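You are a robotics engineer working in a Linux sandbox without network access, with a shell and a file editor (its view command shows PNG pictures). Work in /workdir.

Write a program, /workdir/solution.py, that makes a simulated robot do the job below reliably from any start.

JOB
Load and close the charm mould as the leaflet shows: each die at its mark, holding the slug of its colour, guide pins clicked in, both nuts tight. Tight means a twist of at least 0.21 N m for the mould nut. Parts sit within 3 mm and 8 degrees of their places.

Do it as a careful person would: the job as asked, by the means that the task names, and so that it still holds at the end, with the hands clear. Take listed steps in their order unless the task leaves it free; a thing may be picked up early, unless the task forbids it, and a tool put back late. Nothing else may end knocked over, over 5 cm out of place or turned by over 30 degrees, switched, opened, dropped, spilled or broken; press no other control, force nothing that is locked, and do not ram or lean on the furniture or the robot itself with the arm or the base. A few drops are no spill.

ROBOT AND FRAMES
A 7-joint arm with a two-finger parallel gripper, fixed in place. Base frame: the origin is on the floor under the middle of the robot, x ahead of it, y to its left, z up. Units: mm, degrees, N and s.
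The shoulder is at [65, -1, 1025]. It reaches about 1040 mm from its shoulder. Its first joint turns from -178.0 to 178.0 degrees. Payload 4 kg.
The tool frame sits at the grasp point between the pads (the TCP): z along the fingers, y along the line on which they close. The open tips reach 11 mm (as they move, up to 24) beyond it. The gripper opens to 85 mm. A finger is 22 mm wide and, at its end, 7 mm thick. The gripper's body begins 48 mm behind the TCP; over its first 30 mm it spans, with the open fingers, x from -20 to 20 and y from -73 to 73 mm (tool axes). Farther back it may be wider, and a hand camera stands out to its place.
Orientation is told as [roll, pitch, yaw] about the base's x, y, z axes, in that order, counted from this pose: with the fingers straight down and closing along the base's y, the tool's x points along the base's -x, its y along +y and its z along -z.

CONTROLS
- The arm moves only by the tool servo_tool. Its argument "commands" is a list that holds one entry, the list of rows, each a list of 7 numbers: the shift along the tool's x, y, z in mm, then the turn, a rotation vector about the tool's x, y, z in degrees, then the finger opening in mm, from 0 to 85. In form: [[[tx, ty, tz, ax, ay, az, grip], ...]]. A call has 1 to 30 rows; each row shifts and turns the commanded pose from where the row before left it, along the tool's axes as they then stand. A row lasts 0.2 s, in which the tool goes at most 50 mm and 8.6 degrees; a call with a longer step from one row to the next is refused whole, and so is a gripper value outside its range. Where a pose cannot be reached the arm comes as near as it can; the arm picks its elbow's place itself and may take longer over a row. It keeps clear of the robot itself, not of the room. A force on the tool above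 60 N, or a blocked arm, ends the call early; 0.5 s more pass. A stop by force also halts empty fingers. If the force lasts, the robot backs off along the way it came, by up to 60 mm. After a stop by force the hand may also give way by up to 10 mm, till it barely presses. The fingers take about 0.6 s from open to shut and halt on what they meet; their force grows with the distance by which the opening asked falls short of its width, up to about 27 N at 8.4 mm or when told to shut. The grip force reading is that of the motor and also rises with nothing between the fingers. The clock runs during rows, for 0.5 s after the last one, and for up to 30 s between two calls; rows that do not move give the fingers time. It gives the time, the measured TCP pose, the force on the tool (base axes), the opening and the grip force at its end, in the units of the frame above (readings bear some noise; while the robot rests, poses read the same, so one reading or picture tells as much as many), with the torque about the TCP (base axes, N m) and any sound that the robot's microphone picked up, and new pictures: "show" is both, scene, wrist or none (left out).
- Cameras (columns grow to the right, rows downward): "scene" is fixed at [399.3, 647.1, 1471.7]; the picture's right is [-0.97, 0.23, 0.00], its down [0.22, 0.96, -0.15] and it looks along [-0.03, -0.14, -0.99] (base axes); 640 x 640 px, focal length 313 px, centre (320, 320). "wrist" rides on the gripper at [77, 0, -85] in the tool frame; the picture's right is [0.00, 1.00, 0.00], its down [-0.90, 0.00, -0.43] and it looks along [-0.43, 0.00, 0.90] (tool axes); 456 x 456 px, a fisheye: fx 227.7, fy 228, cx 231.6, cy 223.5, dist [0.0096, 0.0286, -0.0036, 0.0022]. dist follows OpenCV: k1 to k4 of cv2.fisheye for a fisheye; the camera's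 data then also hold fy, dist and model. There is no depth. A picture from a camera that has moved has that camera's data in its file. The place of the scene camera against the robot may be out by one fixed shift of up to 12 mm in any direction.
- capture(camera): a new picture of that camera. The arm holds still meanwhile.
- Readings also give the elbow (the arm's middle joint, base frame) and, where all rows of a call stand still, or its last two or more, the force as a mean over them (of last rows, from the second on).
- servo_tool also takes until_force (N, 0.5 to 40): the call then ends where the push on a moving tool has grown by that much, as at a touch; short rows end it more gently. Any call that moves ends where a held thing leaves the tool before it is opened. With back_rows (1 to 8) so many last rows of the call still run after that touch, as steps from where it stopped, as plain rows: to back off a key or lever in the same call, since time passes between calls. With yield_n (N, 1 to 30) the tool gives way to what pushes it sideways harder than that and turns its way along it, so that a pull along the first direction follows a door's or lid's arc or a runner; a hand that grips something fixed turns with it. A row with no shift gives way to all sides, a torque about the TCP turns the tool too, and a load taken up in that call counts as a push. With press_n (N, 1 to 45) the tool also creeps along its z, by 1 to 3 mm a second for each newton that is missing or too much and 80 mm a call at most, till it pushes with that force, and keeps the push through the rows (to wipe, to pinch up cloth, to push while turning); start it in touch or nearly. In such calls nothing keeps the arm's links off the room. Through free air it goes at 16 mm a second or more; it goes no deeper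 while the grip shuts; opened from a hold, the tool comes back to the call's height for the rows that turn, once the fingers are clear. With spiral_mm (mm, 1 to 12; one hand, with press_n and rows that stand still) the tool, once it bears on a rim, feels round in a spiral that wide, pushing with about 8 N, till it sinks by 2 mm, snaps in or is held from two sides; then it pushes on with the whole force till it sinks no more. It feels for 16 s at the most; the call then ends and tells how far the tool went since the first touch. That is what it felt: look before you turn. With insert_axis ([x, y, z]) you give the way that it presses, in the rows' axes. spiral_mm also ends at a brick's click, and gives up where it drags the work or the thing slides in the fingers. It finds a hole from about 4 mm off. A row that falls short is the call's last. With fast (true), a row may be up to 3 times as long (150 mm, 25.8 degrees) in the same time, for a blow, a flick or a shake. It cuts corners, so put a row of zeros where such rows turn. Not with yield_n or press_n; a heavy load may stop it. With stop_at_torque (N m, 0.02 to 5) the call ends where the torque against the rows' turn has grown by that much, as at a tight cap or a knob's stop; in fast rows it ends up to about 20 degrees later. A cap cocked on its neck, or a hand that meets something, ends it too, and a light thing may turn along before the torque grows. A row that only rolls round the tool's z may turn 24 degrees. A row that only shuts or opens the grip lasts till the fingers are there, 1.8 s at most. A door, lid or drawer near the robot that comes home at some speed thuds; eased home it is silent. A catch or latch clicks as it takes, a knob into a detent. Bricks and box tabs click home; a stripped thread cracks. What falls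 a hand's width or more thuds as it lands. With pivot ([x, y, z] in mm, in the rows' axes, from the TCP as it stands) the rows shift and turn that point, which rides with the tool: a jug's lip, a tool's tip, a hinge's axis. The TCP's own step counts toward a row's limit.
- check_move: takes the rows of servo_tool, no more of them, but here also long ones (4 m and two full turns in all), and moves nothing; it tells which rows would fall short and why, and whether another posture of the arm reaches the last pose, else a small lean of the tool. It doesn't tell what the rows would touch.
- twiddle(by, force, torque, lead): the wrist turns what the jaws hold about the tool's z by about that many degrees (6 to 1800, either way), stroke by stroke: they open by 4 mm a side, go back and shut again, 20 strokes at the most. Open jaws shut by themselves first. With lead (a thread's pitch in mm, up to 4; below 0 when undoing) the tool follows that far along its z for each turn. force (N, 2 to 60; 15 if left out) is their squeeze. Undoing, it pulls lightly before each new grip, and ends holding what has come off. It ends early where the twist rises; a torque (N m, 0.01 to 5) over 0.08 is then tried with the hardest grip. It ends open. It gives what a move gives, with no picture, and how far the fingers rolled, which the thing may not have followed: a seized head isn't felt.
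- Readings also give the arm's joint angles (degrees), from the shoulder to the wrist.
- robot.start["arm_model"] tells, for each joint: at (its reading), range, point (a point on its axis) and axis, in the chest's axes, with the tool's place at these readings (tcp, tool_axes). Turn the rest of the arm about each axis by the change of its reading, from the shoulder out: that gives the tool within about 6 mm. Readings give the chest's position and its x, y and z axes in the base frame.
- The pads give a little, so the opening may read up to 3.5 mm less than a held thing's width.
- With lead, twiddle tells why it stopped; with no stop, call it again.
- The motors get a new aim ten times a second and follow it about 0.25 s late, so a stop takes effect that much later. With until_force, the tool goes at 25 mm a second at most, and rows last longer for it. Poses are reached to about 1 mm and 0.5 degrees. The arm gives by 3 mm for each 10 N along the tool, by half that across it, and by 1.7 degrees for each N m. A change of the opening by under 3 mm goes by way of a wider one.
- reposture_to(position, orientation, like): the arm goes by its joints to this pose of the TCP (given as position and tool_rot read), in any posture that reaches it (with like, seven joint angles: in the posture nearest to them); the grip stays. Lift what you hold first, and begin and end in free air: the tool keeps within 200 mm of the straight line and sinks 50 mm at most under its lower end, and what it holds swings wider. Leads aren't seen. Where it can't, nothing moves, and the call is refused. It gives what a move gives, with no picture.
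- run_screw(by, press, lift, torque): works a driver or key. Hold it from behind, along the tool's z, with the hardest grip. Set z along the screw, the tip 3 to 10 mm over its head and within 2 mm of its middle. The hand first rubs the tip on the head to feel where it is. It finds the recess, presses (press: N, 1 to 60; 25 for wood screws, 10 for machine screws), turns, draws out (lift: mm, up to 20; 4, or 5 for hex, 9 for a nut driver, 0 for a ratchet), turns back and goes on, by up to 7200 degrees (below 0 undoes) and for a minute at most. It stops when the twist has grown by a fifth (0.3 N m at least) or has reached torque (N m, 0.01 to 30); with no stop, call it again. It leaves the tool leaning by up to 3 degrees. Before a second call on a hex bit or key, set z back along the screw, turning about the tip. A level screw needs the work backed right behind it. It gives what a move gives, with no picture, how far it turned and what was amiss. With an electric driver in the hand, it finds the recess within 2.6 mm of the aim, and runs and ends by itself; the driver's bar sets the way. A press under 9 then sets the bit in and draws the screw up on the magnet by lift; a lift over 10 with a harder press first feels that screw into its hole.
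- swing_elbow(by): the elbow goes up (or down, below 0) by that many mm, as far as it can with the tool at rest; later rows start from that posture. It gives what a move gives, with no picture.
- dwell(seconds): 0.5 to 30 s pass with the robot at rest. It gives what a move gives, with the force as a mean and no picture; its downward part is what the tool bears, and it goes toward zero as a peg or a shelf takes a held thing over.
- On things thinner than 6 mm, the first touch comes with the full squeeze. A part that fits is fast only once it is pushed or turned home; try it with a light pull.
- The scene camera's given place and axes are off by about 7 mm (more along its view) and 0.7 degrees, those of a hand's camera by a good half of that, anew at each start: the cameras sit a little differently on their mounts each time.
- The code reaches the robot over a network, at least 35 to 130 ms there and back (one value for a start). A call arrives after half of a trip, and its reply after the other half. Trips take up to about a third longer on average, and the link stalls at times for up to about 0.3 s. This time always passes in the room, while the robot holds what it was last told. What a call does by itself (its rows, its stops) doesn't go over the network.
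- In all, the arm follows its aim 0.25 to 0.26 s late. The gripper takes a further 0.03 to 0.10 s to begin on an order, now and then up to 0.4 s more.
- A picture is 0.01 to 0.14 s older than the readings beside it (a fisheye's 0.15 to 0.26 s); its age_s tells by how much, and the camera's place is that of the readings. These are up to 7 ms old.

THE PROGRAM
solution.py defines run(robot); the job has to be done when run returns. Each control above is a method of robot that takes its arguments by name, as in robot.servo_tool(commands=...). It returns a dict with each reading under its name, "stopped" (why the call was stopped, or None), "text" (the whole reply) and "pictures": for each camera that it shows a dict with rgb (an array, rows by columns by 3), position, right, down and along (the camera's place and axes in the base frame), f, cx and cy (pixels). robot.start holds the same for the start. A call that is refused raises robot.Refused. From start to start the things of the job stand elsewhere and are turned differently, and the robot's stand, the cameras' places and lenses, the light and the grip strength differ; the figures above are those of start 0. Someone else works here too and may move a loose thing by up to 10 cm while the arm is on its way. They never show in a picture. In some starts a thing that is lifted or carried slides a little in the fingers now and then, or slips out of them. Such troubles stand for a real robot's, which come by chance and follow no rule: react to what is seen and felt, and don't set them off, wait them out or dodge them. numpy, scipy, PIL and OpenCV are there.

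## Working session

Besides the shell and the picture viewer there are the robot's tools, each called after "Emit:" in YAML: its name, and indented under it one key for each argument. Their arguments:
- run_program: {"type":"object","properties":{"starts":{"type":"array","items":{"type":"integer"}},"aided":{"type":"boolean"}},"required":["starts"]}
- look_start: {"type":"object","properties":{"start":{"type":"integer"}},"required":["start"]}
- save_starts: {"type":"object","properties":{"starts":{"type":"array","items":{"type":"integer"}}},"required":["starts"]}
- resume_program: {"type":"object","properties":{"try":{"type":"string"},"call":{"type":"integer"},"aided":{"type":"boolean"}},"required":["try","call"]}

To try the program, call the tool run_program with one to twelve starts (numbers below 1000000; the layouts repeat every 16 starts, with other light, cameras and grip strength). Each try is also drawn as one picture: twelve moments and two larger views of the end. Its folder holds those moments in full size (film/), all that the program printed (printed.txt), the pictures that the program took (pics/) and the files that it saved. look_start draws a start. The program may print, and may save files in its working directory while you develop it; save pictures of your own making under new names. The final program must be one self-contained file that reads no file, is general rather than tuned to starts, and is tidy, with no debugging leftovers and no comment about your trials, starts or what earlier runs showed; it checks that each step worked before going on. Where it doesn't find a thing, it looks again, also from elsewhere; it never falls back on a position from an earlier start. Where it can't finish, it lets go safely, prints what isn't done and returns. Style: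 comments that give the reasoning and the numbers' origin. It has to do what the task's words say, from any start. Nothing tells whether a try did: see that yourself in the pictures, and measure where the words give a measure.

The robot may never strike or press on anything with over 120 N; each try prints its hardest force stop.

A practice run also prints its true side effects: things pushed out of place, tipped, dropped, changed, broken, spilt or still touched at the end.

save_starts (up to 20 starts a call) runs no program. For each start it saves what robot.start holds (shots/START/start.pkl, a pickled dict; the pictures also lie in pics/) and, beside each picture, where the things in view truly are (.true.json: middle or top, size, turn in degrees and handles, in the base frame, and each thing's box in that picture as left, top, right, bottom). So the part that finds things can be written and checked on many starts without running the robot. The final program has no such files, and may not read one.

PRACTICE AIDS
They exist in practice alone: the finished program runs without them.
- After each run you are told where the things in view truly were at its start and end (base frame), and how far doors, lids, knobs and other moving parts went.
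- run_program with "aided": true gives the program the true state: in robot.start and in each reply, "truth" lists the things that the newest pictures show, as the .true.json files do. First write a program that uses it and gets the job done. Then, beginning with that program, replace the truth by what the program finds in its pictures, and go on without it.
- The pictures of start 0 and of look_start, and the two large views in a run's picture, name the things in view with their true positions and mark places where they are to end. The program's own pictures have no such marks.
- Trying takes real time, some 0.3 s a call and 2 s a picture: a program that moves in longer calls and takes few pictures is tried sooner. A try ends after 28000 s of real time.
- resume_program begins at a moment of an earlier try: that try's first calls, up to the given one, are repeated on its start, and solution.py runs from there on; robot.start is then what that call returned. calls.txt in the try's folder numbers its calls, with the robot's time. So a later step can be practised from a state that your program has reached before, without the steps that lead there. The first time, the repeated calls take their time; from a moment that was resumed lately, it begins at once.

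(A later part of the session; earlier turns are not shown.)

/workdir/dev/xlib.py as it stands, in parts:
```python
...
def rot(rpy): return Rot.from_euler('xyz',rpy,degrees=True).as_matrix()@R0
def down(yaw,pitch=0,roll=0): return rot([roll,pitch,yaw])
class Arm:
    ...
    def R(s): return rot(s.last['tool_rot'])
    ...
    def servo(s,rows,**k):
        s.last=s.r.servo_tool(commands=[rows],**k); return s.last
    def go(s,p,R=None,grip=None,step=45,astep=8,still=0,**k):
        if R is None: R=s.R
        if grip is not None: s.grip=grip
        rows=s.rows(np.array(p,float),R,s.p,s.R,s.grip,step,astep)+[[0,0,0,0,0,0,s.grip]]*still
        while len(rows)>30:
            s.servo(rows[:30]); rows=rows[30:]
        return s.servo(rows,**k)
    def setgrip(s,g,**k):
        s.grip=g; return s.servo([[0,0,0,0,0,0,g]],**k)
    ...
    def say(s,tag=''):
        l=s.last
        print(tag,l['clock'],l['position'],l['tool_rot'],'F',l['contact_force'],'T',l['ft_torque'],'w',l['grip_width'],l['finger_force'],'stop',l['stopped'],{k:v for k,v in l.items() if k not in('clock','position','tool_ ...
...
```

View /workdir/pics/a.png

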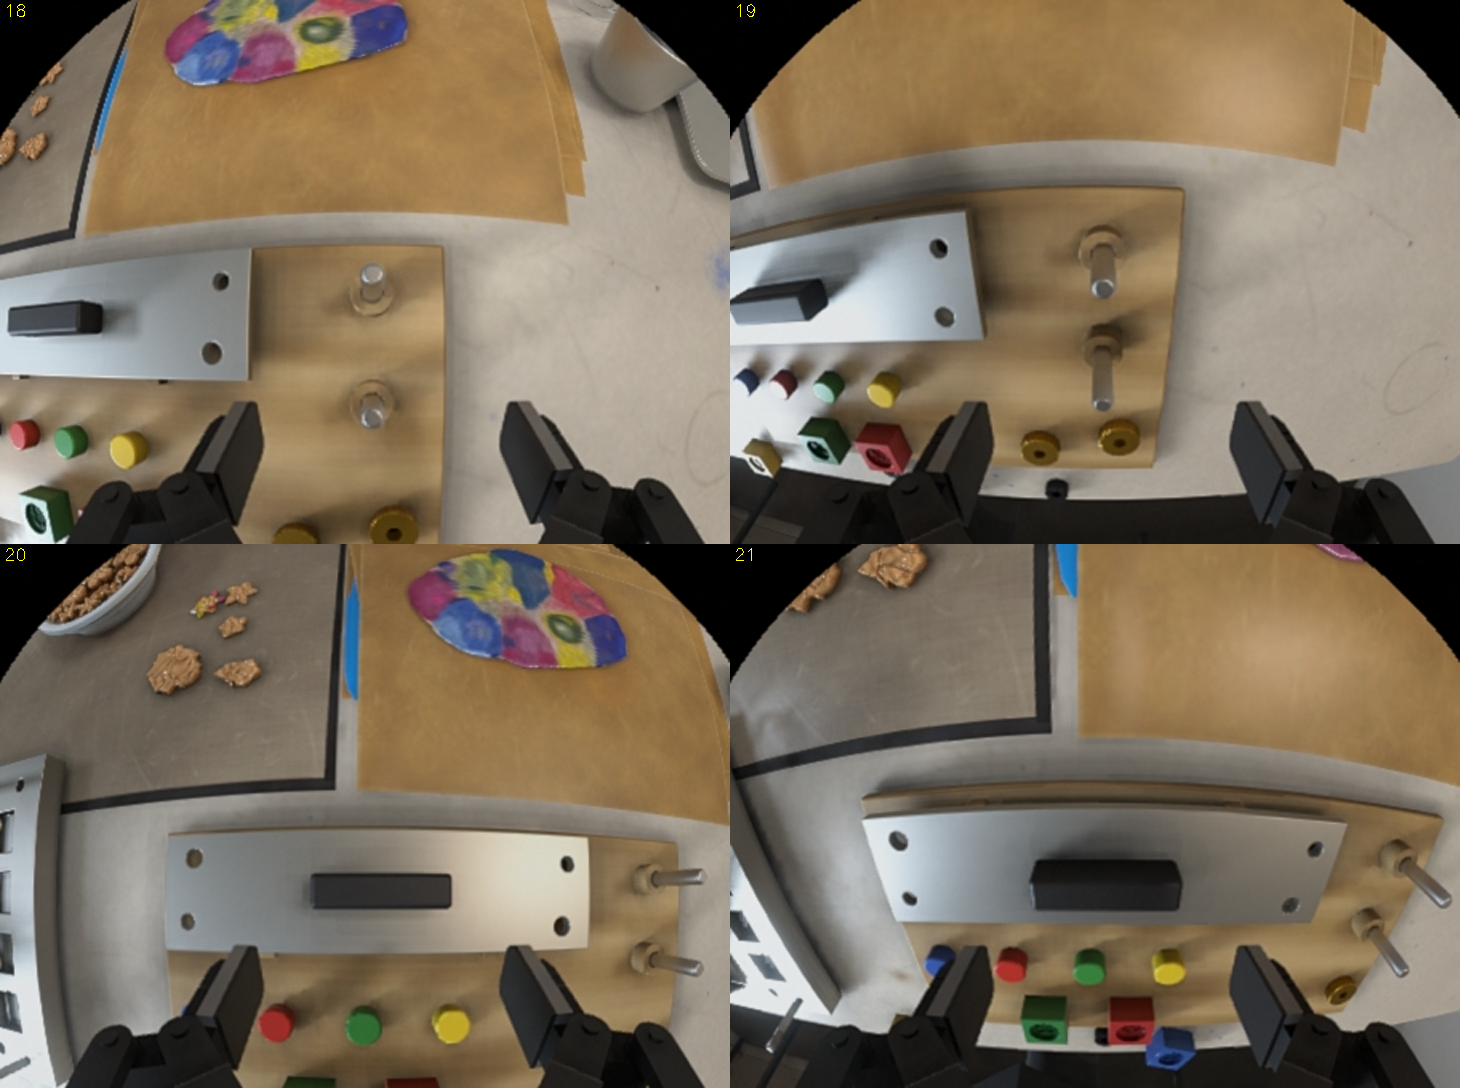

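```bash
cd /workdir/dev; cat > c1.py <<'E'
from xlib import *
log=pickle.load(open('../runs/004_start0/log.pkl','rb'))
np.set_printoptions(precision=2,suppress=True,linewidth=150)
for l in log[:8]:
    p=l['pic'];r=l['read'];R=rot(r['tool_rot'])
    C=np.array([p['right'],p['down'],p['along']]).T
    print(R.T@(p['position']-np.array(r['position'])),Rot.from_matrix(R.T@C).as_rotvec(degrees=True), p['age_s'])
for s in range(16):
    r=pickle.load(open(f'../shots/{s}/start.pkl','rb'));p=r['pictures']['wrist'];R=rot(r['tool_rot'])
    C=np.array([p['right'],p['down'],p['along']]).T
    print(s,R.T@(p['position']-np.array(r['position'])),Rot.from_matrix(R.T@C).as_rotvec(degrees=True))
ims=[pickle.load(open(f'../shots/{s}/start.pkl','rb'))['pictures']['wrist']['rgb'][235:335,110:190,::-1] for s in range(16)]
ims=[cv2.resize(np.ascontiguousarray(i),None,fx=2,fy=2,interpolation=cv2.INTER_CUBIC) for i in ims]
for i in ims: i[30,:]=(0,0,255); i[:,100]=(0,0,255)
cv2.imwrite('../pics/a.png',np.vstack([np.hstack(ims[:8]),np.hstack(ims[8:])]))
E
python3 c1.py
```

```text
[ 75.75   1.33 -84.59] [-20.   -20.    88.37] 0.185
[ 77.81   0.78 -83.41] [-20.07 -19.94  88.39] 0.182
[ 77.52  -1.25 -83.64] [-19.89 -19.98  88.33] 0.201
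[ 76.56  -1.39 -84.11] [-19.9  -20.05  88.32] 0.184
[ 77.71  -0.91 -84.  ] [-19.93 -20.01  88.33] 0.19
[ 77.95  -0.98 -83.94] [-19.91 -19.97  88.42] 0.187
[ 77.71   0.87 -83.59] [-19.94 -19.92  88.37] 0.204
[ 75.9    0.75 -84.62] [-20.07 -20.04  88.36] 0.201
0 [ 75.6   0.1 -84.2] [-20.   -20.03  88.3 ]
1 [ 77.5    1.58 -84.1 ] [-19.86 -20.04  88.42]
2 [ 76.6   1.5 -84.4] [-19.97 -20.02  88.43]
3 [ 75.4   0.5 -84.1] [-20.07 -19.87  88.35]
4 [ 78.6  -0.4 -83.8] [-20.06 -19.93  88.3 ]
5 [ 75.3   1.  -84. ] [-20.08 -20.06  88.35]
6 [ 75.9   1.3 -84.1] [-19.96 -19.98  88.31]
7 [ 75.7    1.13 -84.1 ] [-20.04 -20.01  88.48]
8 [ 75.3   0.7 -84.2] [-19.95 -20.04  88.47]
9 [ 77.8   -0.26 -84.5 ] [-20.02 -20.05  88.4 ]
10 [ 75.5   -0.47 -84.1 ] [-19.99 -20.08  88.43]
11 [ 76.9   1.3 -83.9] [-20.01 -19.98  88.36]
12 [ 77.8   0.7 -84.2] [-20.06 -19.97  88.36]
13 [ 75.4  -0.1 -84. ] [-20.   -19.95  88.34]
14 [ 77.8   0.1 -84.3] [-20.07 -19.98  88.3 ]
15 [ 77.3  -1.3 -84.3] [-20.01 -19.99  88.39]
```

View /workdir/pics/a.png

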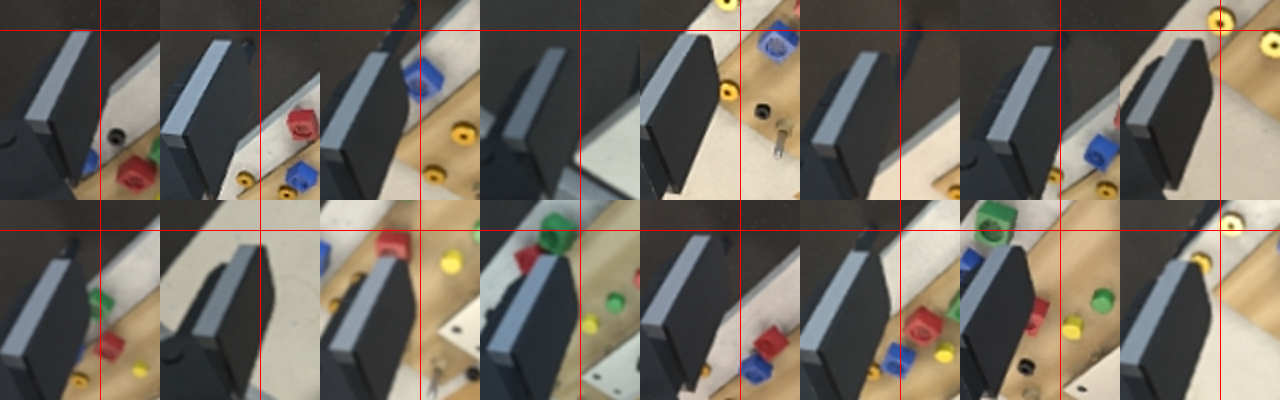

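```bash
cd /workdir/dev; cat > cam.py <<'E'
from xlib import *
from scipy.optimize import least_squares
np.set_printoptions(precision=2,suppress=True,linewidth=150)
MOUNT_T=np.array([76.7,0,-84.2]); MOUNT_R=Rot.from_rotvec([-20,-20,88.37],degrees=True).as_matrix()
class View:
    def __init__(s,pic,read,usepic=False):
        s.rgb=pic['rgb']; s.f=np.array([pic['f'],pic['fy']]); s.c=np.array([pic['cx'],pic['cy']]); s.k=np.array(pic['dist'])
        C=np.array([pic['right'],pic['down'],pic['along']]).T
        s.Rt=Rot.from_matrix(C@MOUNT_R.T).as_matrix(); s.pt=np.array(read['position'],float)
        if usepic==1: s.pt=np.array(pic['position'])-s.Rt@MOUNT_T
        if usepic==2: s.Rt=rot(read['tool_rot'])
        s.set(np.zeros(6))
    def set(s,m):
        s.o=s.pt+s.Rt@(MOUNT_T+m[:3]); s.C=s.Rt@Rot.from_rotvec(m[3:6],degrees=True).as_matrix()@MOUNT_R
    def proj(s,P):
        q=(np.asarray(P)-s.o)@s.C; r=np.hypot(q[...,0],q[...,1])+1e-9; t=np.arctan2(r,q[...,2]); t2=t*t
        td=t*(1+t2*(s.k[0]+t2*(s.k[1]+t2*(s.k[2]+t2*s.k[3]))))
        return q[...,:2]*(td/r)[...,None]*s.f+s.c
    def ray(s,uv):
        d=(np.asarray(uv,float)-s.c)/s.f; td=np.hypot(d[...,0],d[...,1])+1e-9; t=td.copy()
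        for _ in range(8):
            t2=t*t; t=td/(1+t2*(s.k[0]+t2*(s.k[1]+t2*(s.k[2]+t2*s.k[3]))))
        return np.concatenate([d*(np.sin(t)/td)[...,None],np.cos(t)[...,None]],-1)@s.C.T
    def hit(s,uv,z):
        d=s.ray(uv); return s.o+d*((z-s.o[2])/d[...,2])[...,None]
    def rect(s,O,ex,ey,nx,ny,interp=cv2.INTER_CUBIC):
        P=np.asarray(O)+np.arange(nx)[None,:,None]*np.asarray(ex)+np.arange(ny)[:,None,None]*np.asarray(ey)
        uv=s.proj(P).astype(np.float32)
        return cv2.remap(s.rgb,uv[...,0],uv[...,1],interp),uv
def free(uv):
    u,v=uv[...,0],uv[...,1]
    return (np.hypot(u-231,v-223)<245)&(u>3)&(u<452)&(v>3)&((v<235)|((v<335)&(abs(u-231)<55))|((v<270)&(abs(u-231)>130)))
E
cat > c2.py <<'E'
from cam import *
import sys,time
log=pickle.load(open('../runs/004_start0/log.pkl','rb'))
def feats(v):
    im,uv=v.rect([0,1000,785],[1,0,0],[0,-1,0],1000,1000)
    m=free(uv)
    g=cv2.cvtColor(im,cv2.COLOR_RGB2GRAY)
    k,d=cv2.SIFT_create(contrastThreshold=0.02).detectAndCompute(g,m.astype(np.uint8))
    xy=np.array([p.pt for p in k]); ang=np.array([p.angle for p in k])
    P=np.c_[xy[:,0],1000-xy[:,1],np.full(len(xy),785.)]
    return v.proj(P),xy,d,ang
idx=[0,1,2,3,4,5,6,7,8,9,10,11,17,18,19,20,21]
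V=[View(log[i]['pic'],log[i]['read']) for i in idx]
F=[feats(v) for v in V]; print([len(f[0]) for f in F])
pairs=[]
for i in range(len(V)):
    for j in range(i):
        m=cv2.BFMatcher().knnMatch(F[i][2],F[j][2],k=2)
        m=[(a.queryIdx,a.trainIdx) for a,b in m if a.distance<0.75*b.distance and np.linalg.norm(F[i][1][a.queryIdx]-F[j][1][a.trainIdx])<25]
        if m:
            m=np.array(m); pairs.append((i,j,F[i][0][m[:,0]],F[j][0][m[:,1]]))
print(sum(len(p[2]) for p in pairs))
pickle.dump(pairs,open('pairs.pkl','wb'))
for mode in (0,1,2):
    V=[View(log[i]['pic'],log[i]['read'],mode) for i in idx]
    def res(m):
        for v in V: v.set(m)
        out=[]
        for i,j,a,b in pairs:
            da,db=V[i].ray(a),V[j].ray(b); t=V[j].o-V[i].o; t/=np.linalg.norm(t)
            na,nb=np.cross(t,da),np.cross(t,db)
            out.append(228*np.sum(na*db,1)/np.sqrt(np.sum(na**2,1)+np.sum(nb**2,1)))
        return np.concatenate(out)
    r=least_squares(res,np.zeros(6),loss='cauchy',f_scale=.4)
    print(mode,r.x,np.median(abs(r.fun)),np.median(abs(res(np.zeros(6)))),np.sqrt(np.diag(np.linalg.inv(r.jac.T@r.jac)))*.4)
E
python3 c2.py
```

```text
[922, 1114, 729, 644, 961, 863, 922, 668, 459, 759, 467, 894, 453, 376, 239, 525, 293]
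5290
0 [-3.53 -3.86 -5.27 -0.   -0.35 -0.05] 0.1988877367940236 2.5642505496840977 [0.08 0.06 0.1  0.01 0.01 0.01]
1 [ 1.46  0.05 -6.65  0.55 -0.88 -0.2 ] 0.5645338587188001 2.4573464758199703 [0.01 0.01 0.06 0.01 0.01 0.02]
2 [-3.62 -3.91 -5.03  0.02 -0.35 -0.08] 0.2090053591405418 2.5914502889598445 [0.08 0.06 0.11 0.01 0.01 0.01]
```

```bash
cd /workdir/dev; cat > c3.py <<'E'
from cam import *
log=pickle.load(open('../runs/004_start0/log.pkl','rb'))
M=np.array([-3.53,-3.86,-5.27,0,-.35,-.05])
V=[View(l['pic'],l['read']) for l in log]
for v in V: v.set(M)
def tri(obs):
    A=np.zeros((3,3));b=np.zeros(3)
    for i,uv in obs:
        d=V[i].ray(uv);P=np.eye(3)-np.outer(d,d);A+=P;b+=P@V[i].o
    X=np.linalg.solve(A,b); return X,[round(float(np.linalg.norm(V[i].proj(X)-uv)),2) for i,uv in obs]
def frame(c,yaw):
    a=np.radians(yaw); return np.array(c,float),np.array([np.cos(a),np.sin(a),0]),np.array([-np.sin(a),np.cos(a),0])
def top(i,c,yaw,hx,hy,s):
    c,ex,ey=frame(c,yaw)
    return V[i].rect(c-hx*ex+hy*ey,ex/s,-ey/s,int(2*hx*s)+1,int(2*hy*s)+1)[0]
if __name__=='__main__':
    import scipy.ndimage as ni
    # marks
    for name,test in dict(r=lambda h:(h<8)|(h>172),y=lambda h:(h>18)&(h<35),g=lambda h:(h>50)&(h<85),b=lambda h:(h>100)&(h<125)).items():
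        obs=[]
        for i in (6,7,8,9,10):
            hsv=cv2.cvtColor(V[i].rgb,cv2.COLOR_RGB2HSV); m=test(hsv[...,0])&(hsv[...,1]>90)
            lab,n=ni.label(m)
            for k in range(1,n+1):
                ys,xs=np.nonzero(lab==k)
                if len(ys)<40: continue
                uv=np.array([xs.mean(),ys.mean()]);P=V[i].hit(uv,805)
                c,ex,ey=frame([327,625,805],-135)
                if abs((P-c)@ex)<100 and abs((P-c)@ey)<45: obs.append((i,uv))
        X,e=tri(obs); print(name,X,(X-c)@ex,(X-c)@ey,e)
    ims=[top(i,[327,625,804.5],-135,140,55,5) for i in (7,10)]
    for im in ims:
        for x in range(0,1401,50): im[270:281,x]=(255,0,0)
        for y in range(25,551,50): im[y,695:706]=(255,0,0)
    cv2.imwrite('../pics/a.png',np.vstack(ims)[...,::-1])
E
python3 c3.py
```

```text
r [355.65 697.83 807.01] -71.75267818214556 -31.238008314793035 [0.3, 0.04, 0.19, 0.13, 0.37]
y [320.66 665.01 806.62] -23.807420116186833 -32.77450830380814 [0.33, 0.11, 0.17, 0.15, 0.38]
g [252.9  596.81 806.2 ] 72.33447463822573 -32.46517272869131 [0.24, 0.09, 0.05, 0.05, 0.33]
b [286.53 631.12 806.31] 24.283780937946748 -32.94323537176582 [0.33, 0.05, 0.12, 0.1, 0.36]
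```

View /workdir/pics/a.png

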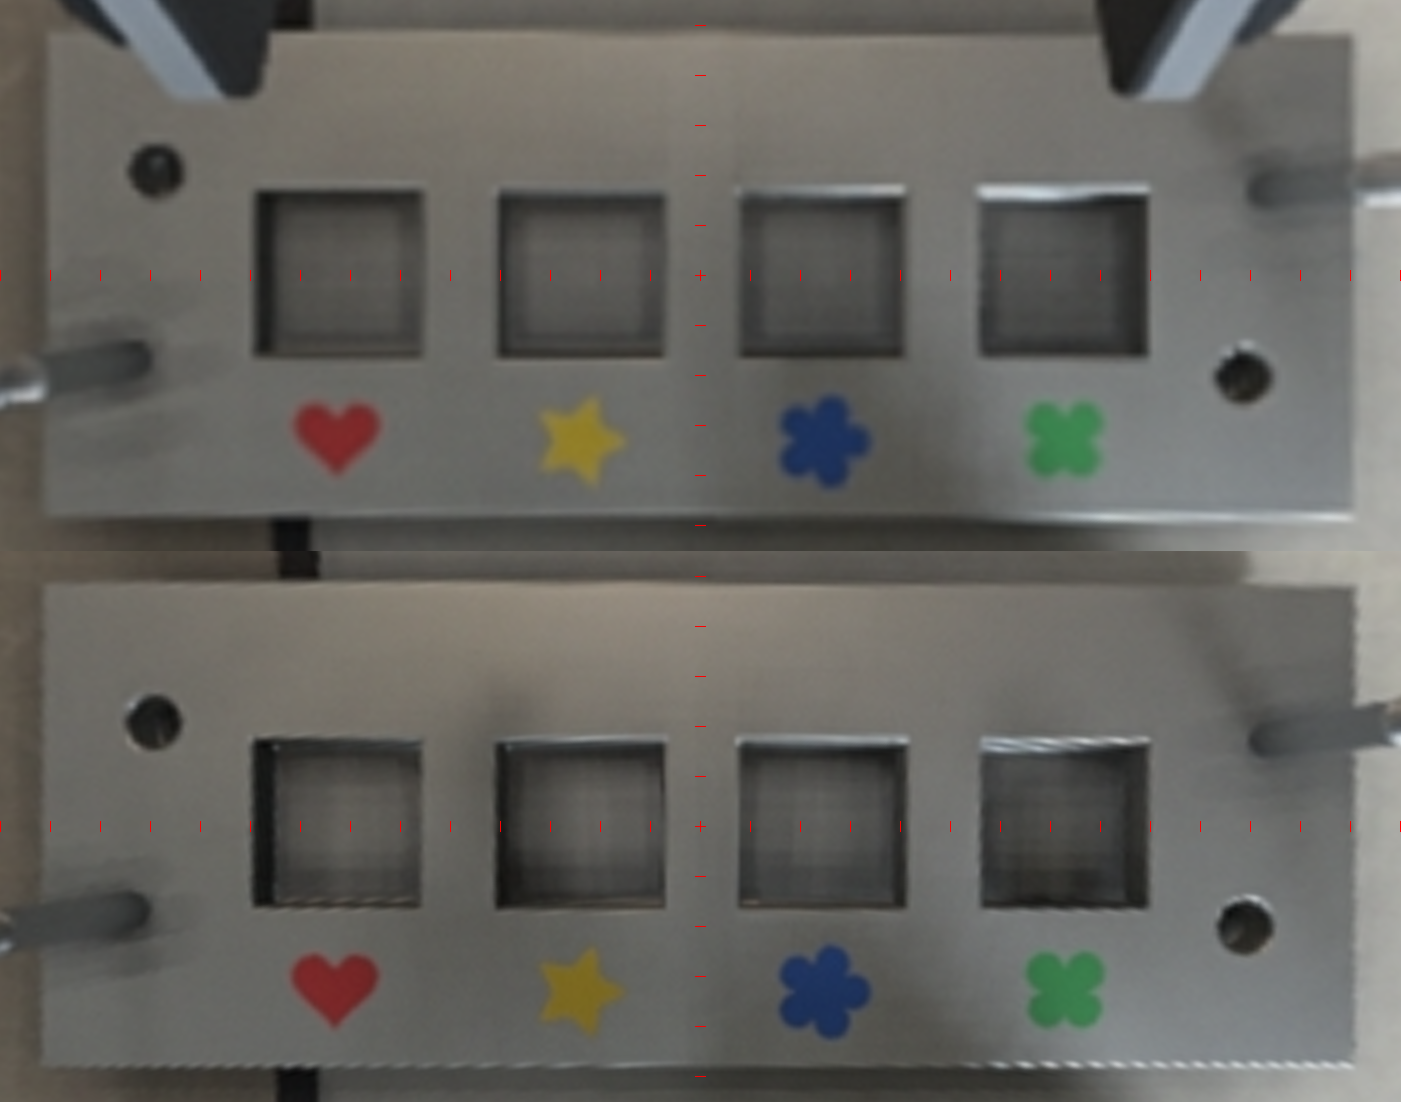

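```bash
cd /workdir/dev; cat > c4.py <<'E'
from c3 import *
import scipy.ndimage as ni
def blob(i,P,rad=6,dark=True,s=8):
    im=top(i,P,0,rad*1.6,rad*1.6,s).astype(float).mean(2)
    n=im.shape[0]//2; yy,xx=np.mgrid[:im.shape[0],:im.shape[1]]-n
    gx,gy=ni.gaussian_filter(im,2,order=(0,1)),ni.gaussian_filter(im,2,order=(1,0))
    best=(0,)
    a=np.linspace(0,6.283,60,endpoint=False)
    for r in np.arange(rad-1.5,rad+1.5,.1):
      dx,dy=np.meshgrid(np.arange(-2.5,2.5,.1),np.arange(-2.5,2.5,.1))
      X=n+s*(dx[...,None]+r*np.cos(a));Y=n+s*(dy[...,None]+r*np.sin(a))
      g=ni.map_coordinates(gx,[Y,X],order=1)*np.cos(a)+ni.map_coordinates(gy,[Y,X],order=1)*np.sin(a)
      sc=np.sqrt(abs(g)).mean(-1); k=np.unravel_index(sc.argmax(),sc.shape)
      if sc[k]>best[0]: best=(sc[k],dx[k],dy[k],r)
    Q=np.array(P)+[best[1],-best[2],0]
    return V[i].proj(Q),round(best[3],2)
def meas(c,yaw,loc,views,rad):
    c,ex,ey=frame(c,yaw); P=c+loc[0]*ex+loc[1]*ey
    o=[(i,blob(i,P,rad)) for i in views]
    X,e=tri([(i,b[0]) for i,b in o]); print(loc,'->',np.round([(X-c)@ex,(X-c)@ey,X[2]],2),e,[float(b[1]) for i,b in o])
for loc in [(-108,20),(108,-20)]: meas([327,625,806.3],-135,loc,(6,7,8,9,10),5.5)
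for loc in [(-108,20),(108,-20),(-113,-17),(113,17)]: meas([555,428,807],-45,loc,(20,21,18,19) if loc[0]>0 else (20,21,11),5.3)
meas([696,301,845],0,(0,0),(18,19,20,21),4.5)
meas([658,262,845],0,(0,0),(18,19,20,21),4.5)
meas([567,232,800],0,(0,0),(16,17,15,19),4.5)
meas([567,232,800],0,(0,0),(16,17,15,19),13.5)
meas([475,318,812],0,(0,0),(13,14,15),11)
meas([530,342,804],0,(0,0),(14,20,21,18),10)
meas([431,300,790],0,(0,0),(13,14,15),10)
meas([431,300,790],0,(0,0),(13,14,15),4.5)
def side(i,P,hw,z0,z1,s=8):
    d=np.array(P,float)-V[i].o; d[2]=0; d/=np.linalg.norm(d); e=np.array([d[1],-d[0],0])
    im=V[i].rect(np.array([P[0],P[1],z1])-hw*e,e/s,[0,0,-1/s],2*hw*s+1,(z1-z0)*s+1)[0]
    for z in range(z0,z1+1,5): im[(z1-z)*s,:(14 if z%10==0 else 6)]=(255,0,0)
    im[:20,hw*s]=(255,0,0)
    return im
c,ex,ey=frame([327,625,0],-135)
ims=[side(8,c-113*ex-17*ey,12,780,875),side(9,c+113*ex+17*ey,12,780,875),side(10,c+113*ex+17*ey,12,780,875),side(21,[696,301,0],14,780,875),side(20,[658,262,0],14,780,875),side(18,[555,428,0],14,780,875)]
cv2.imwrite('../pics/a.png',np.hstack(ims)[...,::-1])
cv2.imwrite('../pics/b.png',np.vstack([top(20,[555,428,807],-45,140,45,4),top(20,[555,428,829],-45,140,25,4)])[...,::-1])
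E
python3 c4.py
```

```text
(-108, 20) -> [-107.42   20.42  807.2 ] [0.23, 0.32, 0.2, 0.04, 0.13] [5.2, 5.3, 5.2, 5.3, 5.3]
(108, -20) -> [108.54 -20.29 805.39] [0.34, 0.25, 0.15, 0.1, 0.26] [5.2, 5.1, 5.2, 5.2, 5.3]
(-108, 20) -> [-107.96   19.61  807.03] [0.27, 0.14, 0.13] [5.6, 5.7, 5.4]
(108, -20) -> [107.77 -20.36 807.07] [0.21, 0.35, 0.42, 0.28] [5.7, 5.4, 5.7, 5.6]
(-113, -17) -> [-112.1   -17.4   807.09] [0.21, 0.26, 0.2] [4.8, 4.7, 4.6]
(113, 17) -> [111.84  16.6  807.08] [0.18, 0.44, 0.46, 0.19] [4.8, 4.6, 4.6, 4.8]
(0, 0) -> [ -0.39  -1.14 844.36] [0.94, 0.68, 0.85, 0.72] [3.7, 3.1, 3.9, 4.1]
(0, 0) -> [ -0.9   -0.67 845.06] [0.67, 0.38, 0.58, 0.44] [3.3, 3.0, 4.6, 3.0]
(0, 0) -> [ -0.19  -0.01 800.08] [0.36, 0.12, 0.28, 0.18] [4.1, 4.0, 4.2, 4.0]
(0, 0) -> [  0.03   0.24 799.16] [0.74, 0.52, 0.98, 0.28] [13.4, 13.0, 12.7, 13.4]
(0, 0) -> [ -0.19   0.05 811.66] [0.1, 0.09, 0.1] [11.5, 11.4, 11.3]
(0, 0) -> [ -0.7    0.44 803.56] [0.43, 0.08, 0.38, 0.42] [10.0, 10.2, 10.2, 9.6]
(0, 0) -> [  0.22   0.12 788.17] [1.08, 1.0, 0.2] [11.3, 9.9, 9.8]
(0, 0) -> [  0.06  -1.02 787.08] [1.67, 2.1, 0.53] [3.8, 3.6, 3.0]
```

View /workdir/pics/a.png

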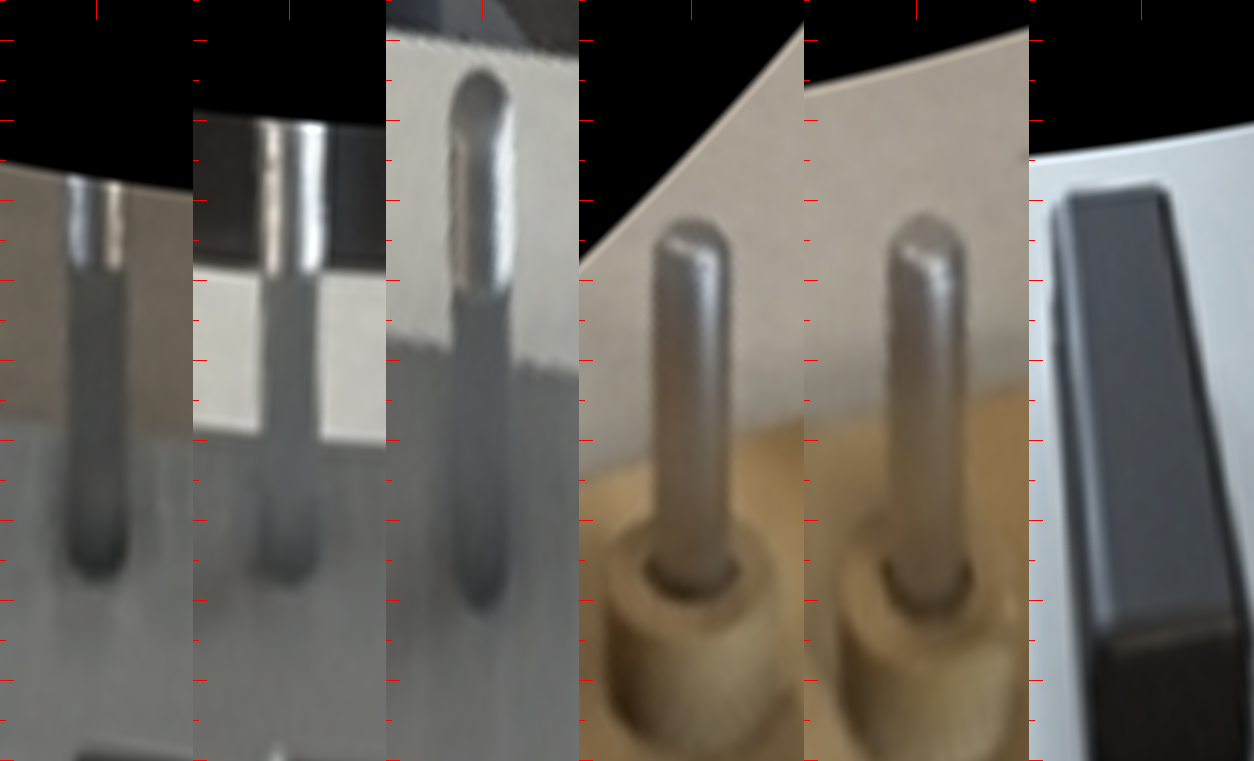

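View /workdir/pics/b.png

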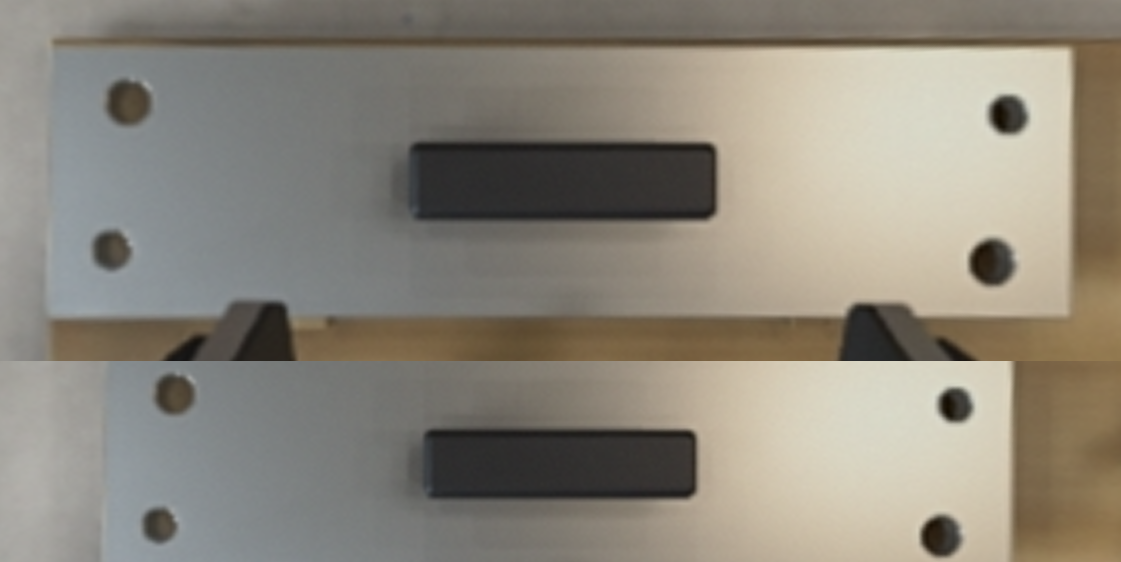

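```bash
cd /workdir/dev; cat > l1.py <<'E'
import json,numpy as np,cv2
im=np.full((700,1100,3),255,np.uint8); S=1.2
def px(u,v): return (int((u+650)*S),int(700-(v+250)*S))
for s in range(16):
    T=json.load(open(f'../shots/{s}/pics/000_scene.true.json'))['things']
    pl=[t for t in T if t['name']=='pressure plate'][0]; a=np.radians(pl['yaw']); U=np.array([np.cos(a),np.sin(a)]);W=np.array([-U[1],U[0]])
    o=np.array(pl['centre'][:2])+45*U-60*W
    f=lambda p:((np.array(p[:2])-o)@U,(np.array(p[:2])-o)@W)
    for t in T:
        u,v=f(t['centre'])
        if t['name']=='mould base':
            b=np.radians(t['yaw']); e=np.array([np.cos(b),np.sin(b)]);n=np.array([-e[1],e[0]]);c=np.array(t['centre'][:2])
            cv2.polylines(im,[np.array([px(*f(c+i*130*e+j*48*n)) for i,j in((1,1),(1,-1),(-1,-1),(-1,1))])],True,(150,150,150))
            cv2.putText(im,str(s),px(u,v),0,.4,(0,0,0))
            print(s,'base',np.round([u,v]),'yaw',(t['yaw']-pl['yaw']+180)%360-180,'studs r',[int(np.linalg.norm(c+k*(112*e+17*n)-[60,0])) for k in(1,-1)],'robot',np.round(f([60,0])),'board',np.round(o))
        else:
            col={'heart die':(0,0,255),'star die':(0,200,220),'flower die':(255,0,0),'butterfly die':(0,160,0),'steel collar':(0,0,0),'mould nut':(0,100,180)}.get(t['name'],(200,0,200))
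            cv2.circle(im,px(u,v),5,col,-1 if t['tilt']>5 else 1)
cv2.rectangle(im,px(-185,-100),px(185,100),(0,0,0))
cv2.imwrite('../pics/a.png',im)
E
python3 l1.py
```

```text
0 base [-346.   38.] yaw -90.0 studs r [569, 790] robot [ -92. -593.] board [544. 354.]
1 base [-302.   85.] yaw 84.0 studs r [739, 529] robot [ -42. -493.] board [438. 319.]
2 base [-430.   -0.] yaw -91.0 studs r [607, 811] robot [ -43. -593.] board [509. 389.]
3 base [-347.  -26.] yaw 29.0 studs r [671, 634] robot [ -43. -593.] board [509. 389.]
4 base [-342.   25.] yaw -17.0 studs r [509, 669] robot [   8. -443.] board [367. 319.]
5 base [-384.   -6.] yaw -96.0 studs r [608, 788] robot [  58. -542.] board [402. 425.]
6 base [-320.   55.] yaw 56.0 studs r [736, 593] robot [ -42. -542.] board [473. 354.]
7 base [-352.   49.] yaw -86.0 studs r [585, 799] robot [   7. -542.] board [438. 389.]
8 base [-382.   -3.] yaw 89.0 studs r [653, 439] robot [-143. -493.] board [509. 248.]
9 base [-314.   47.] yaw -112.0 studs r [633, 805] robot [   8. -593.] board [473. 425.]
10 base [-418.  -13.] yaw 74.0 studs r [668, 500] robot [ -92. -492.] board [473. 283.]
11 base [-326.  -15.] yaw -112.0 studs r [443, 596] robot [ -43. -443.] board [403. 283.]
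12 base [-366.   37.] yaw 74.0 studs r [728, 526] robot [-158. -553.] board [558. 288.]
13 base [-355.  114.] yaw -89.0 studs r [574, 790] robot [ -43. -492.] board [438. 318.]
14 base [-331.  -18.] yaw -56.0 studs r [427, 642] robot [-107. -503.] board [487. 288.]
15 base [-323.   47.] yaw -86.0 studs r [498, 717] robot [ -43. -492.] board [438. 318.]
```

View /workdir/pics/a.png

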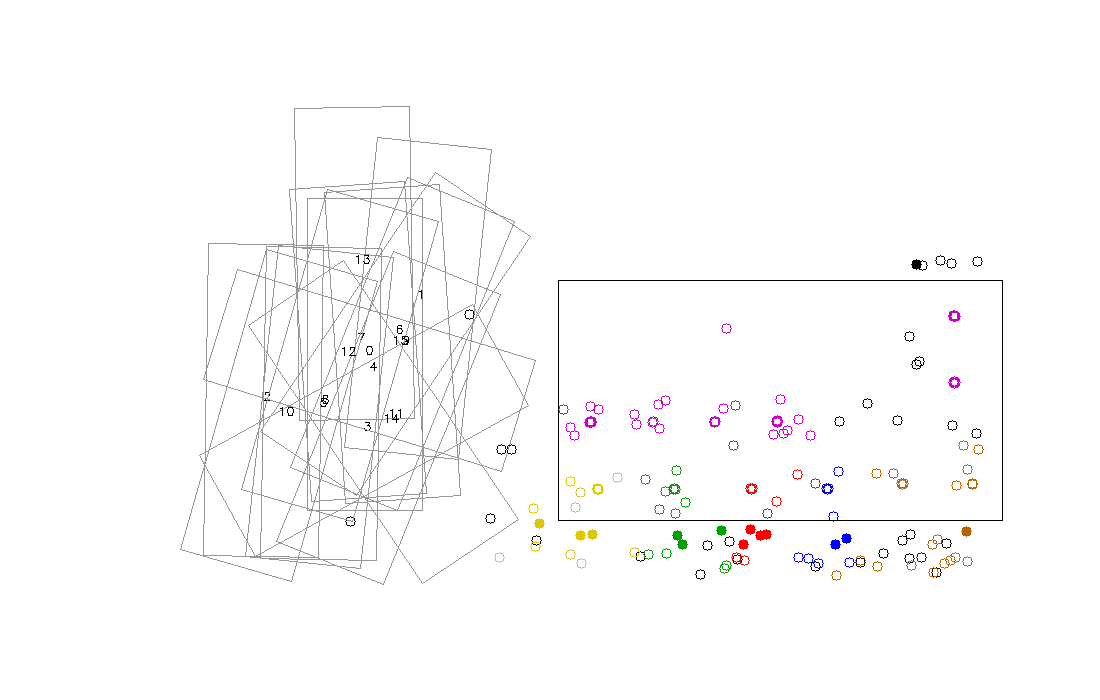

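```bash
cd /workdir/dev; cat > x3.py <<'E'
def run(robot):
    a=Arm(robot)
    Z=lambda n:[[0,0,0,0,0,0,a.grip]]*n
    a.go([300,350,1000],down(-90)); a.say('A')
    T=np.array([368,298,900.]);R=down(-147)
    a.go(T,R); a.say('B'); print(a.last['joint angles'],a.last['elbow'])
    for i in range(3): a.servo(Z(1)); a.say('zero')
    for i in range(4): a.go(T,R); a.say('corr')
    for i in range(4): a.servo([[0.3,0,0,0,0,0,85]]); a.say('x+.3')
    for i in range(3): a.servo([[0,0,0,0,0,0.2,85]]); a.say('rz+.2')
    for i in range(2):
        a.servo([[0,20,0,0,0,0,85]]); a.say('y+20'); a.servo([[0,-20,0,0,0,0,85]]); a.say('y-20')
    r=robot.swing_elbow(by=100); print(r['text']); a.last=r
    for w in (0,20,35,50,70):
        a.setgrip(w); a.go([250,370,830],down(-135))
        a.go([250,370,780],step=5,until_force=3); a.say('touch %d'%w); a.servo(Z(3)); a.say('  rest')
        a.go([250,370,830])
    print(a.last['text'])
E
cat xlib.py x3.py > ../solution.py
```

```text
(no output)
```

Emit:
run_program:
  starts: [8]

```text
start 8: the program ran to its end; ended at 54 s after 46 calls; force stops 0; side effects: none; picture: runs/005_start8/film.png
truly, at the start (base frame, mm): mould base middle [237.0, 516.0, 822.0], turned 44.0 degrees; heart die middle [447.0, 190.0, 800.0], turned 144.0 degrees; plastic slug middle [410.0, 318.0, 796.0], turned 116.0 degrees; star die middle [368.0, 298.0, 800.0], turned 33.0 degrees; plastic slug middle [492.0, 226.0, 796.0], turned 101.0 degrees; flower die middle [467.0, 127.0, 797.0], turned 68.0 degrees; plastic slug middle [385.0, 346.0, 796.0], turned -45.0 degrees; butterfly die middle [380.0, 182.0, 791.0], turned -46.0 degrees; plastic slug middle [458.0, 273.0, 796.0], turned -45.0 degrees; pressure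 plate middle [520.0, 322.0, 814.0], turned -45.0 degrees; steel collar middle [283.0, 308.0, 785.0], turned -103.0 degrees; steel collar middle [499.0, 93.0, 785.0], turned 126.0 degrees; guide pin middle [661.0, 194.0, 817.0], turned -45.0 degrees; mould nut middle [532.0, 126.0, 794.0], turned -45.0 degrees; guide pin middle [622.0, 156.0, 817.0], turned -45.0 degrees; mould nut middle [542.0, 60.0, 791.0], turned -24.0 degrees
truly, at the end (base frame, mm): mould base middle [237.0, 516.0, 822.0], turned 44.0 degrees; heart die middle [447.0, 190.0, 800.0], turned 144.0 degrees; plastic slug middle [410.0, 318.0, 796.0], turned 116.0 degrees; star die middle [368.0, 298.0, 800.0], turned 33.0 degrees; plastic slug middle [492.0, 226.0, 796.0], turned 101.0 degrees; flower die middle [467.0, 127.0, 797.0], turned 68.0 degrees; plastic slug middle [385.0, 346.0, 796.0], turned -45.0 degrees; butterfly die middle [380.0, 182.0, 791.0], turned -46.0 degrees; plastic slug middle [458.0, 273.0, 796.0], turned -45.0 degrees; pressure plate middle [520.0, 322.0, 814.0], turned -45.0 degrees; steel collar middle [283.0, 308.0, 785.0], turned -103.0 degrees; steel collar middle [499.0, 93.0, 785.0], turned 126.0 degrees; guide pin middle [661.0, 194.0, 817.0], turned -45.0 degrees; mould nut middle [532.0, 126.0, 794.0], turned -45.0 degrees; guide pin middle [622.0, 156.0, 817.0], turned -45.0 degrees; mould nut middle [542.0, 60.0, 791.0], turned -24.0 degrees
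ch 35 39.1 [249.2, 369.9, 803.1] [0.1, -0.2, -135.1] F [-0.3, -1.2, 1.0] T [-0.01, 0.0, -0.02] w 34.7 0.0 stop stopped in row 8: the force on the tool changed by as much as was asked; the commanded pose now lies on the row's line, as far along as the tool got {"joints allow a turn about the tool's z of": [220.0, -250.0], 'stopped in row 8': "the force on the tool changed by as much as was asked; the commanded pose now lies on the row's line, as far along as the tool got"}
  rest 40.3 [249.1, 369.9, 803.1] [0.1, -0.2, -135.1] F [0.3, 0.7, 1.4] T [0.04, -0.01, -0.02] w 34.7 0.0 stop None {'mean force': [0.02, -0.14, 0.56], "joints allow a turn about the tool's z of": [220.0, -250.0]}
touch 50 46.1 [250.9, 369.9, 800.8] [0.0, 0.0, -134.7] F [-0.3, -0.1, 0.3] T [-0.02, -0.05, 0.0] w 49.9 0.3 stop stopped in row 8: the force on the tool changed by as much as was asked; the commanded pose now lies on the row's line, as far along as the tool got {"joints allow a turn about the tool's z of": [220.0, -250.0], 'stopped in row 8': "the force on the tool changed by as much as was asked; the commanded pose now lies on the row's line, as far along as the tool got"}
  rest 47.3 [251.0, 369.9, 800.8] [0.0, 0.0, -134.8] F [-0.1, 0.1, 0.9] T [-0.01, -0.01, -0.04] w 49.9 0.2 stop None {'mean force': [-0.09, 0.27, 0.51], "joints allow a turn about the tool's z of": [220.0, -250.0]}
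touch 70 52.2 [248.7, 369.1, 796.1] [0.0, 0.0, -135.2] F [-0.6, -0.2, 1.2] T [0.01, -0.04, -0.01] w 70.0 0.1 stop stopped in row 9: the force on the tool changed by as much as was asked; the commanded pose now lies on the row's line, as far along as the tool got {"joints allow a turn about the tool's z of": [220.0, -250.0], 'stopped in row 9': "the force on the tool changed by as much as was asked; the commanded pose now lies on the row's line, as far along as the tool got"}
  rest 53.4 [248.7, 369.1, 796.1] [0.0, 0.1, -135.2] F [0.6, 0.6, 0.6] T [-0.02, -0.02, -0.02] w 70.0 0.1 stop None {'mean force': [-0.17, 0.05, 0.84], "joints allow a turn about the tool's z of": [220.0, -250.0]}
clock: 54.2
position: [248.8, 370.1, 830.0]
tool_rot: [-0.1, 0.1, -135.2]
contact_force: [0.3, -0.1, -1.0]
ft_torque: [0.01, 0.01, -0.01]
grip_width: 70.0
finger_force: 0.1
joint angles: [73.0, 31.4, 14.3, 110.5, -11.8, 39.3, -6.7]
elbow: [127.7, 209.8, 1384.3]
joints allow a turn about the tool's z of: [220.0, -250.0]
chest position: [-0.0, 0.0, 1024.8]
chest axes: [[1.0, 0.0, 0.0], [0.0, 1.0, 0.0], [0.0, 0.0, 1.0]]
```

```bash
cat /workdir/runs/005*/printed.txt | cut -c1-190 | head -42
```

```text
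A 3.8 [298.8, 350.3, 998.3] [-0.1, 0.1, -89.9] F [0.2, 0.3, 1.0] T [-0.01, -0.02, -0.02] w 85.3 0.1 stop None {"joints allow a turn about the tool's z of": [270.0, -150.0]}
B 6.7 [369.4, 298.6, 901.3] [-0.1, 0.1, -147.2] F [-0.6, -0.4, 0.2] T [0.0, -0.01, -0.01] w 85.3 0.1 stop None {"joints allow a turn about the tool's z of": [230.0, -250.0]}
[66.7, 27.7, 32.8, 103.3, -18.2, 54.3, 6.7] [145.1, 179.0, 1395.7]
zero 7.5 [369.5, 298.5, 901.1] [-0.1, 0.1, -147.1] F [0.1, 1.1, 0.5] T [-0.02, -0.03, 0.0] w 85.3 0.0 stop None {'mean force': [-0.28, 0.03, -0.14], "joints allow a turn about the tool's z o
zero 8.3 [369.5, 298.5, 901.0] [-0.1, 0.1, -147.1] F [0.8, 0.7, -0.2] T [0.03, 0.01, -0.01] w 85.3 0.1 stop None {'mean force': [0.01, -0.08, -0.09], "joints allow a turn about the tool's z 
zero 9.1 [369.5, 298.6, 901.1] [-0.1, 0.1, -147.1] F [-1.1, 1.1, 0.0] T [0.01, 0.0, 0.01] w 85.3 0.2 stop None {'mean force': [0.18, 0.13, 0.02], "joints allow a turn about the tool's z of":
corr 9.9 [368.3, 297.4, 899.8] [0.3, -0.2, -147.1] F [0.2, -0.5, 0.7] T [0.02, 0.01, -0.02] w 85.3 0.1 stop None {"joints allow a turn about the tool's z of": [230.0, -250.0]}
corr 10.7 [368.6, 298.2, 899.5] [-0.1, 0.0, -147.2] F [0.2, -0.5, 0.6] T [0.0, 0.01, -0.03] w 85.3 0.1 stop None {"joints allow a turn about the tool's z of": [230.0, -250.0]}
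corr 11.5 [367.6, 298.3, 900.8] [-0.1, 0.1, -146.6] F [0.3, -0.3, -0.4] T [0.04, 0.01, 0.03] w 85.3 0.1 stop None {"joints allow a turn about the tool's z of": [230.0, -250.0]}
corr 12.3 [367.6, 298.3, 900.8] [-0.1, 0.1, -147.2] F [-0.2, 0.4, 0.6] T [0.0, 0.02, 0.02] w 85.3 0.1 stop None {"joints allow a turn about the tool's z of": [230.0, -250.0]}
x+.3 13.1 [367.6, 298.3, 900.8] [-0.1, 0.1, -147.2] F [0.3, 0.4, -0.2] T [0.03, -0.05, -0.01] w 85.3 0.0 stop None {"joints allow a turn about the tool's z of": [230.0, -250.0]}
x+.3 13.9 [367.6, 298.3, 900.8] [-0.1, 0.1, -147.2] F [0.0, -0.3, -1.3] T [0.0, 0.0, -0.02] w 85.3 0.1 stop None {"joints allow a turn about the tool's z of": [230.0, -250.0]}
x+.3 14.7 [367.6, 298.3, 900.8] [-0.1, 0.1, -147.2] F [1.3, 0.0, -0.3] T [0.04, -0.02, 0.02] w 85.3 0.0 stop None {"joints allow a turn about the tool's z of": [230.0, -250.0]}
x+.3 15.5 [368.4, 298.5, 899.6] [-0.1, 0.1, -147.2] F [-0.4, 0.2, 0.3] T [0.01, 0.01, 0.0] w 85.3 0.0 stop None {"joints allow a turn about the tool's z of": [230.0, -250.0]}
rz+.2 16.3 [368.5, 298.2, 900.6] [-0.1, 0.1, -147.2] F [-0.1, 0.9, -0.4] T [0.01, 0.0, 0.05] w 85.3 0.1 stop None {"joints allow a turn about the tool's z of": [230.0, -250.0]}
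rz+.2 17.1 [368.7, 299.2, 900.3] [0.1, -0.1, -147.5] F [0.5, -0.2, 0.4] T [-0.06, 0.03, -0.01] w 85.3 0.1 stop None {"joints allow a turn about the tool's z of": [220.0, -250.0]}
rz+.2 17.9 [368.6, 298.8, 900.0] [0.1, -0.1, -147.5] F [0.2, -0.7, -0.7] T [0.01, 0.01, 0.02] w 85.3 0.1 stop None {"joints allow a turn about the tool's z of": [220.0, -250.0]}
y+20 18.6 [379.5, 281.7, 901.1] [0.0, -0.1, -147.5] F [-0.4, -0.8, 0.0] T [0.02, -0.03, 0.02] w 85.3 0.0 stop None {"joints allow a turn about the tool's z of": [230.0, -250.0]}
y-20 19.4 [368.1, 298.8, 900.3] [0.2, -0.1, -147.5] F [0.0, -0.2, -0.3] T [0.0, 0.0, -0.04] w 85.3 0.0 stop None {"joints allow a turn about the tool's z of": [220.0, -250.0]}
y+20 20.2 [378.7, 281.8, 900.6] [0.0, -0.1, -147.5] F [-1.2, 0.0, -0.3] T [-0.03, -0.01, 0.01] w 85.3 0.0 stop None {"joints allow a turn about the tool's z of": [230.0, -250.0]}
y-20 21.0 [367.5, 298.7, 900.9] [0.2, -0.1, -147.5] F [-0.5, 0.7, -0.4] T [-0.01, -0.01, -0.02] w 85.3 0.1 stop None {"joints allow a turn about the tool's z of": [220.0, -250.0]}
clock: 22.3
position: [367.6, 298.7, 901.1]
tool_rot: [0.1, -0.1, -147.5]
contact_force: [-0.2, 0.5, 0.3]
ft_torque: [-0.02, 0.0, 0.0]
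grip_width: 85.3
finger_force: 0.0
joint angles: [61.3, 26.5, 24.4, 103.2, -13.2, 53.2, 1.3]
elbow: [159.1, 165.8, 1395.5]
out of reach, approached as far as the arm can: row 1
chest position: [-0.0, 0.0, 1024.8]
chest axes: [[1.0, 0.0, 0.0], [0.0, 1.0, 0.0], [0.0, 0.0, 1.0]]
touch 0 27.1 [250.8, 368.9, 803.9] [0.3, 0.1, -135.2] F [-0.1, -0.2, 0.4] T [-0.02, 0.02, 0.01] w 0.2 22.1 stop stopped in row 7: the force on the tool changed by as much as was asked; the c
  rest 28.4 [249.6, 369.1, 803.9] [0.3, 0.1, -135.2] F [-0.9, -0.8, -0.5] T [0.0, 0.01, 0.01] w 0.2 22.4 stop None {'mean force': [0.0, 0.04, 0.18], "joints allow a turn about the tool's z o
touch 20 33.2 [249.6, 370.1, 804.0] [0.0, -0.2, -135.2] F [-0.6, -0.5, 1.6] T [-0.02, 0.01, -0.01] w 20.0 0.0 stop stopped in row 7: the force on the tool changed by as much as was asked; th
  rest 34.4 [249.7, 369.0, 804.2] [-0.1, -0.2, -135.2] F [-0.5, -0.1, -0.1] T [0.01, 0.01, 0.03] w 20.0 0.1 stop None {'mean force': [-0.49, -0.05, 0.3], "joints allow a turn about the tool'
touch 35 39.1 [249.2, 369.9, 803.1] [0.1, -0.2, -135.1] F [-0.3, -1.2, 1.0] T [-0.01, 0.0, -0.02] w 34.7 0.0 stop stopped in row 8: the force on the tool changed by as much as was asked; the
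  rest 40.3 [249.1, 369.9, 803.1] [0.1, -0.2, -135.1] F [0.3, 0.7, 1.4] T [0.04, -0.01, -0.02] w 34.7 0.0 stop None {'mean force': [0.02, -0.14, 0.56], "joints allow a turn about the tool's 
touch 50 46.1 [250.9, 369.9, 800.8] [0.0, 0.0, -134.7] F [-0.3, -0.1, 0.3] T [-0.02, -0.05, 0.0] w 49.9 0.3 stop stopped in row 8: the force on the tool changed by as much as was asked; the 
  rest 47.3 [251.0, 369.9, 800.8] [0.0, 0.0, -134.8] F [-0.1, 0.1, 0.9] T [-0.01, -0.01, -0.04] w 49.9 0.2 stop None {'mean force': [-0.09, 0.27, 0.51], "joints allow a turn about the tool's
touch 70 52.2 [248.7, 369.1, 796.1] [0.0, 0.0, -135.2] F [-0.6, -0.2, 1.2] T [0.01, -0.04, -0.01] w 70.0 0.1 stop stopped in row 9: the force on the tool changed by as much as was asked; the
```

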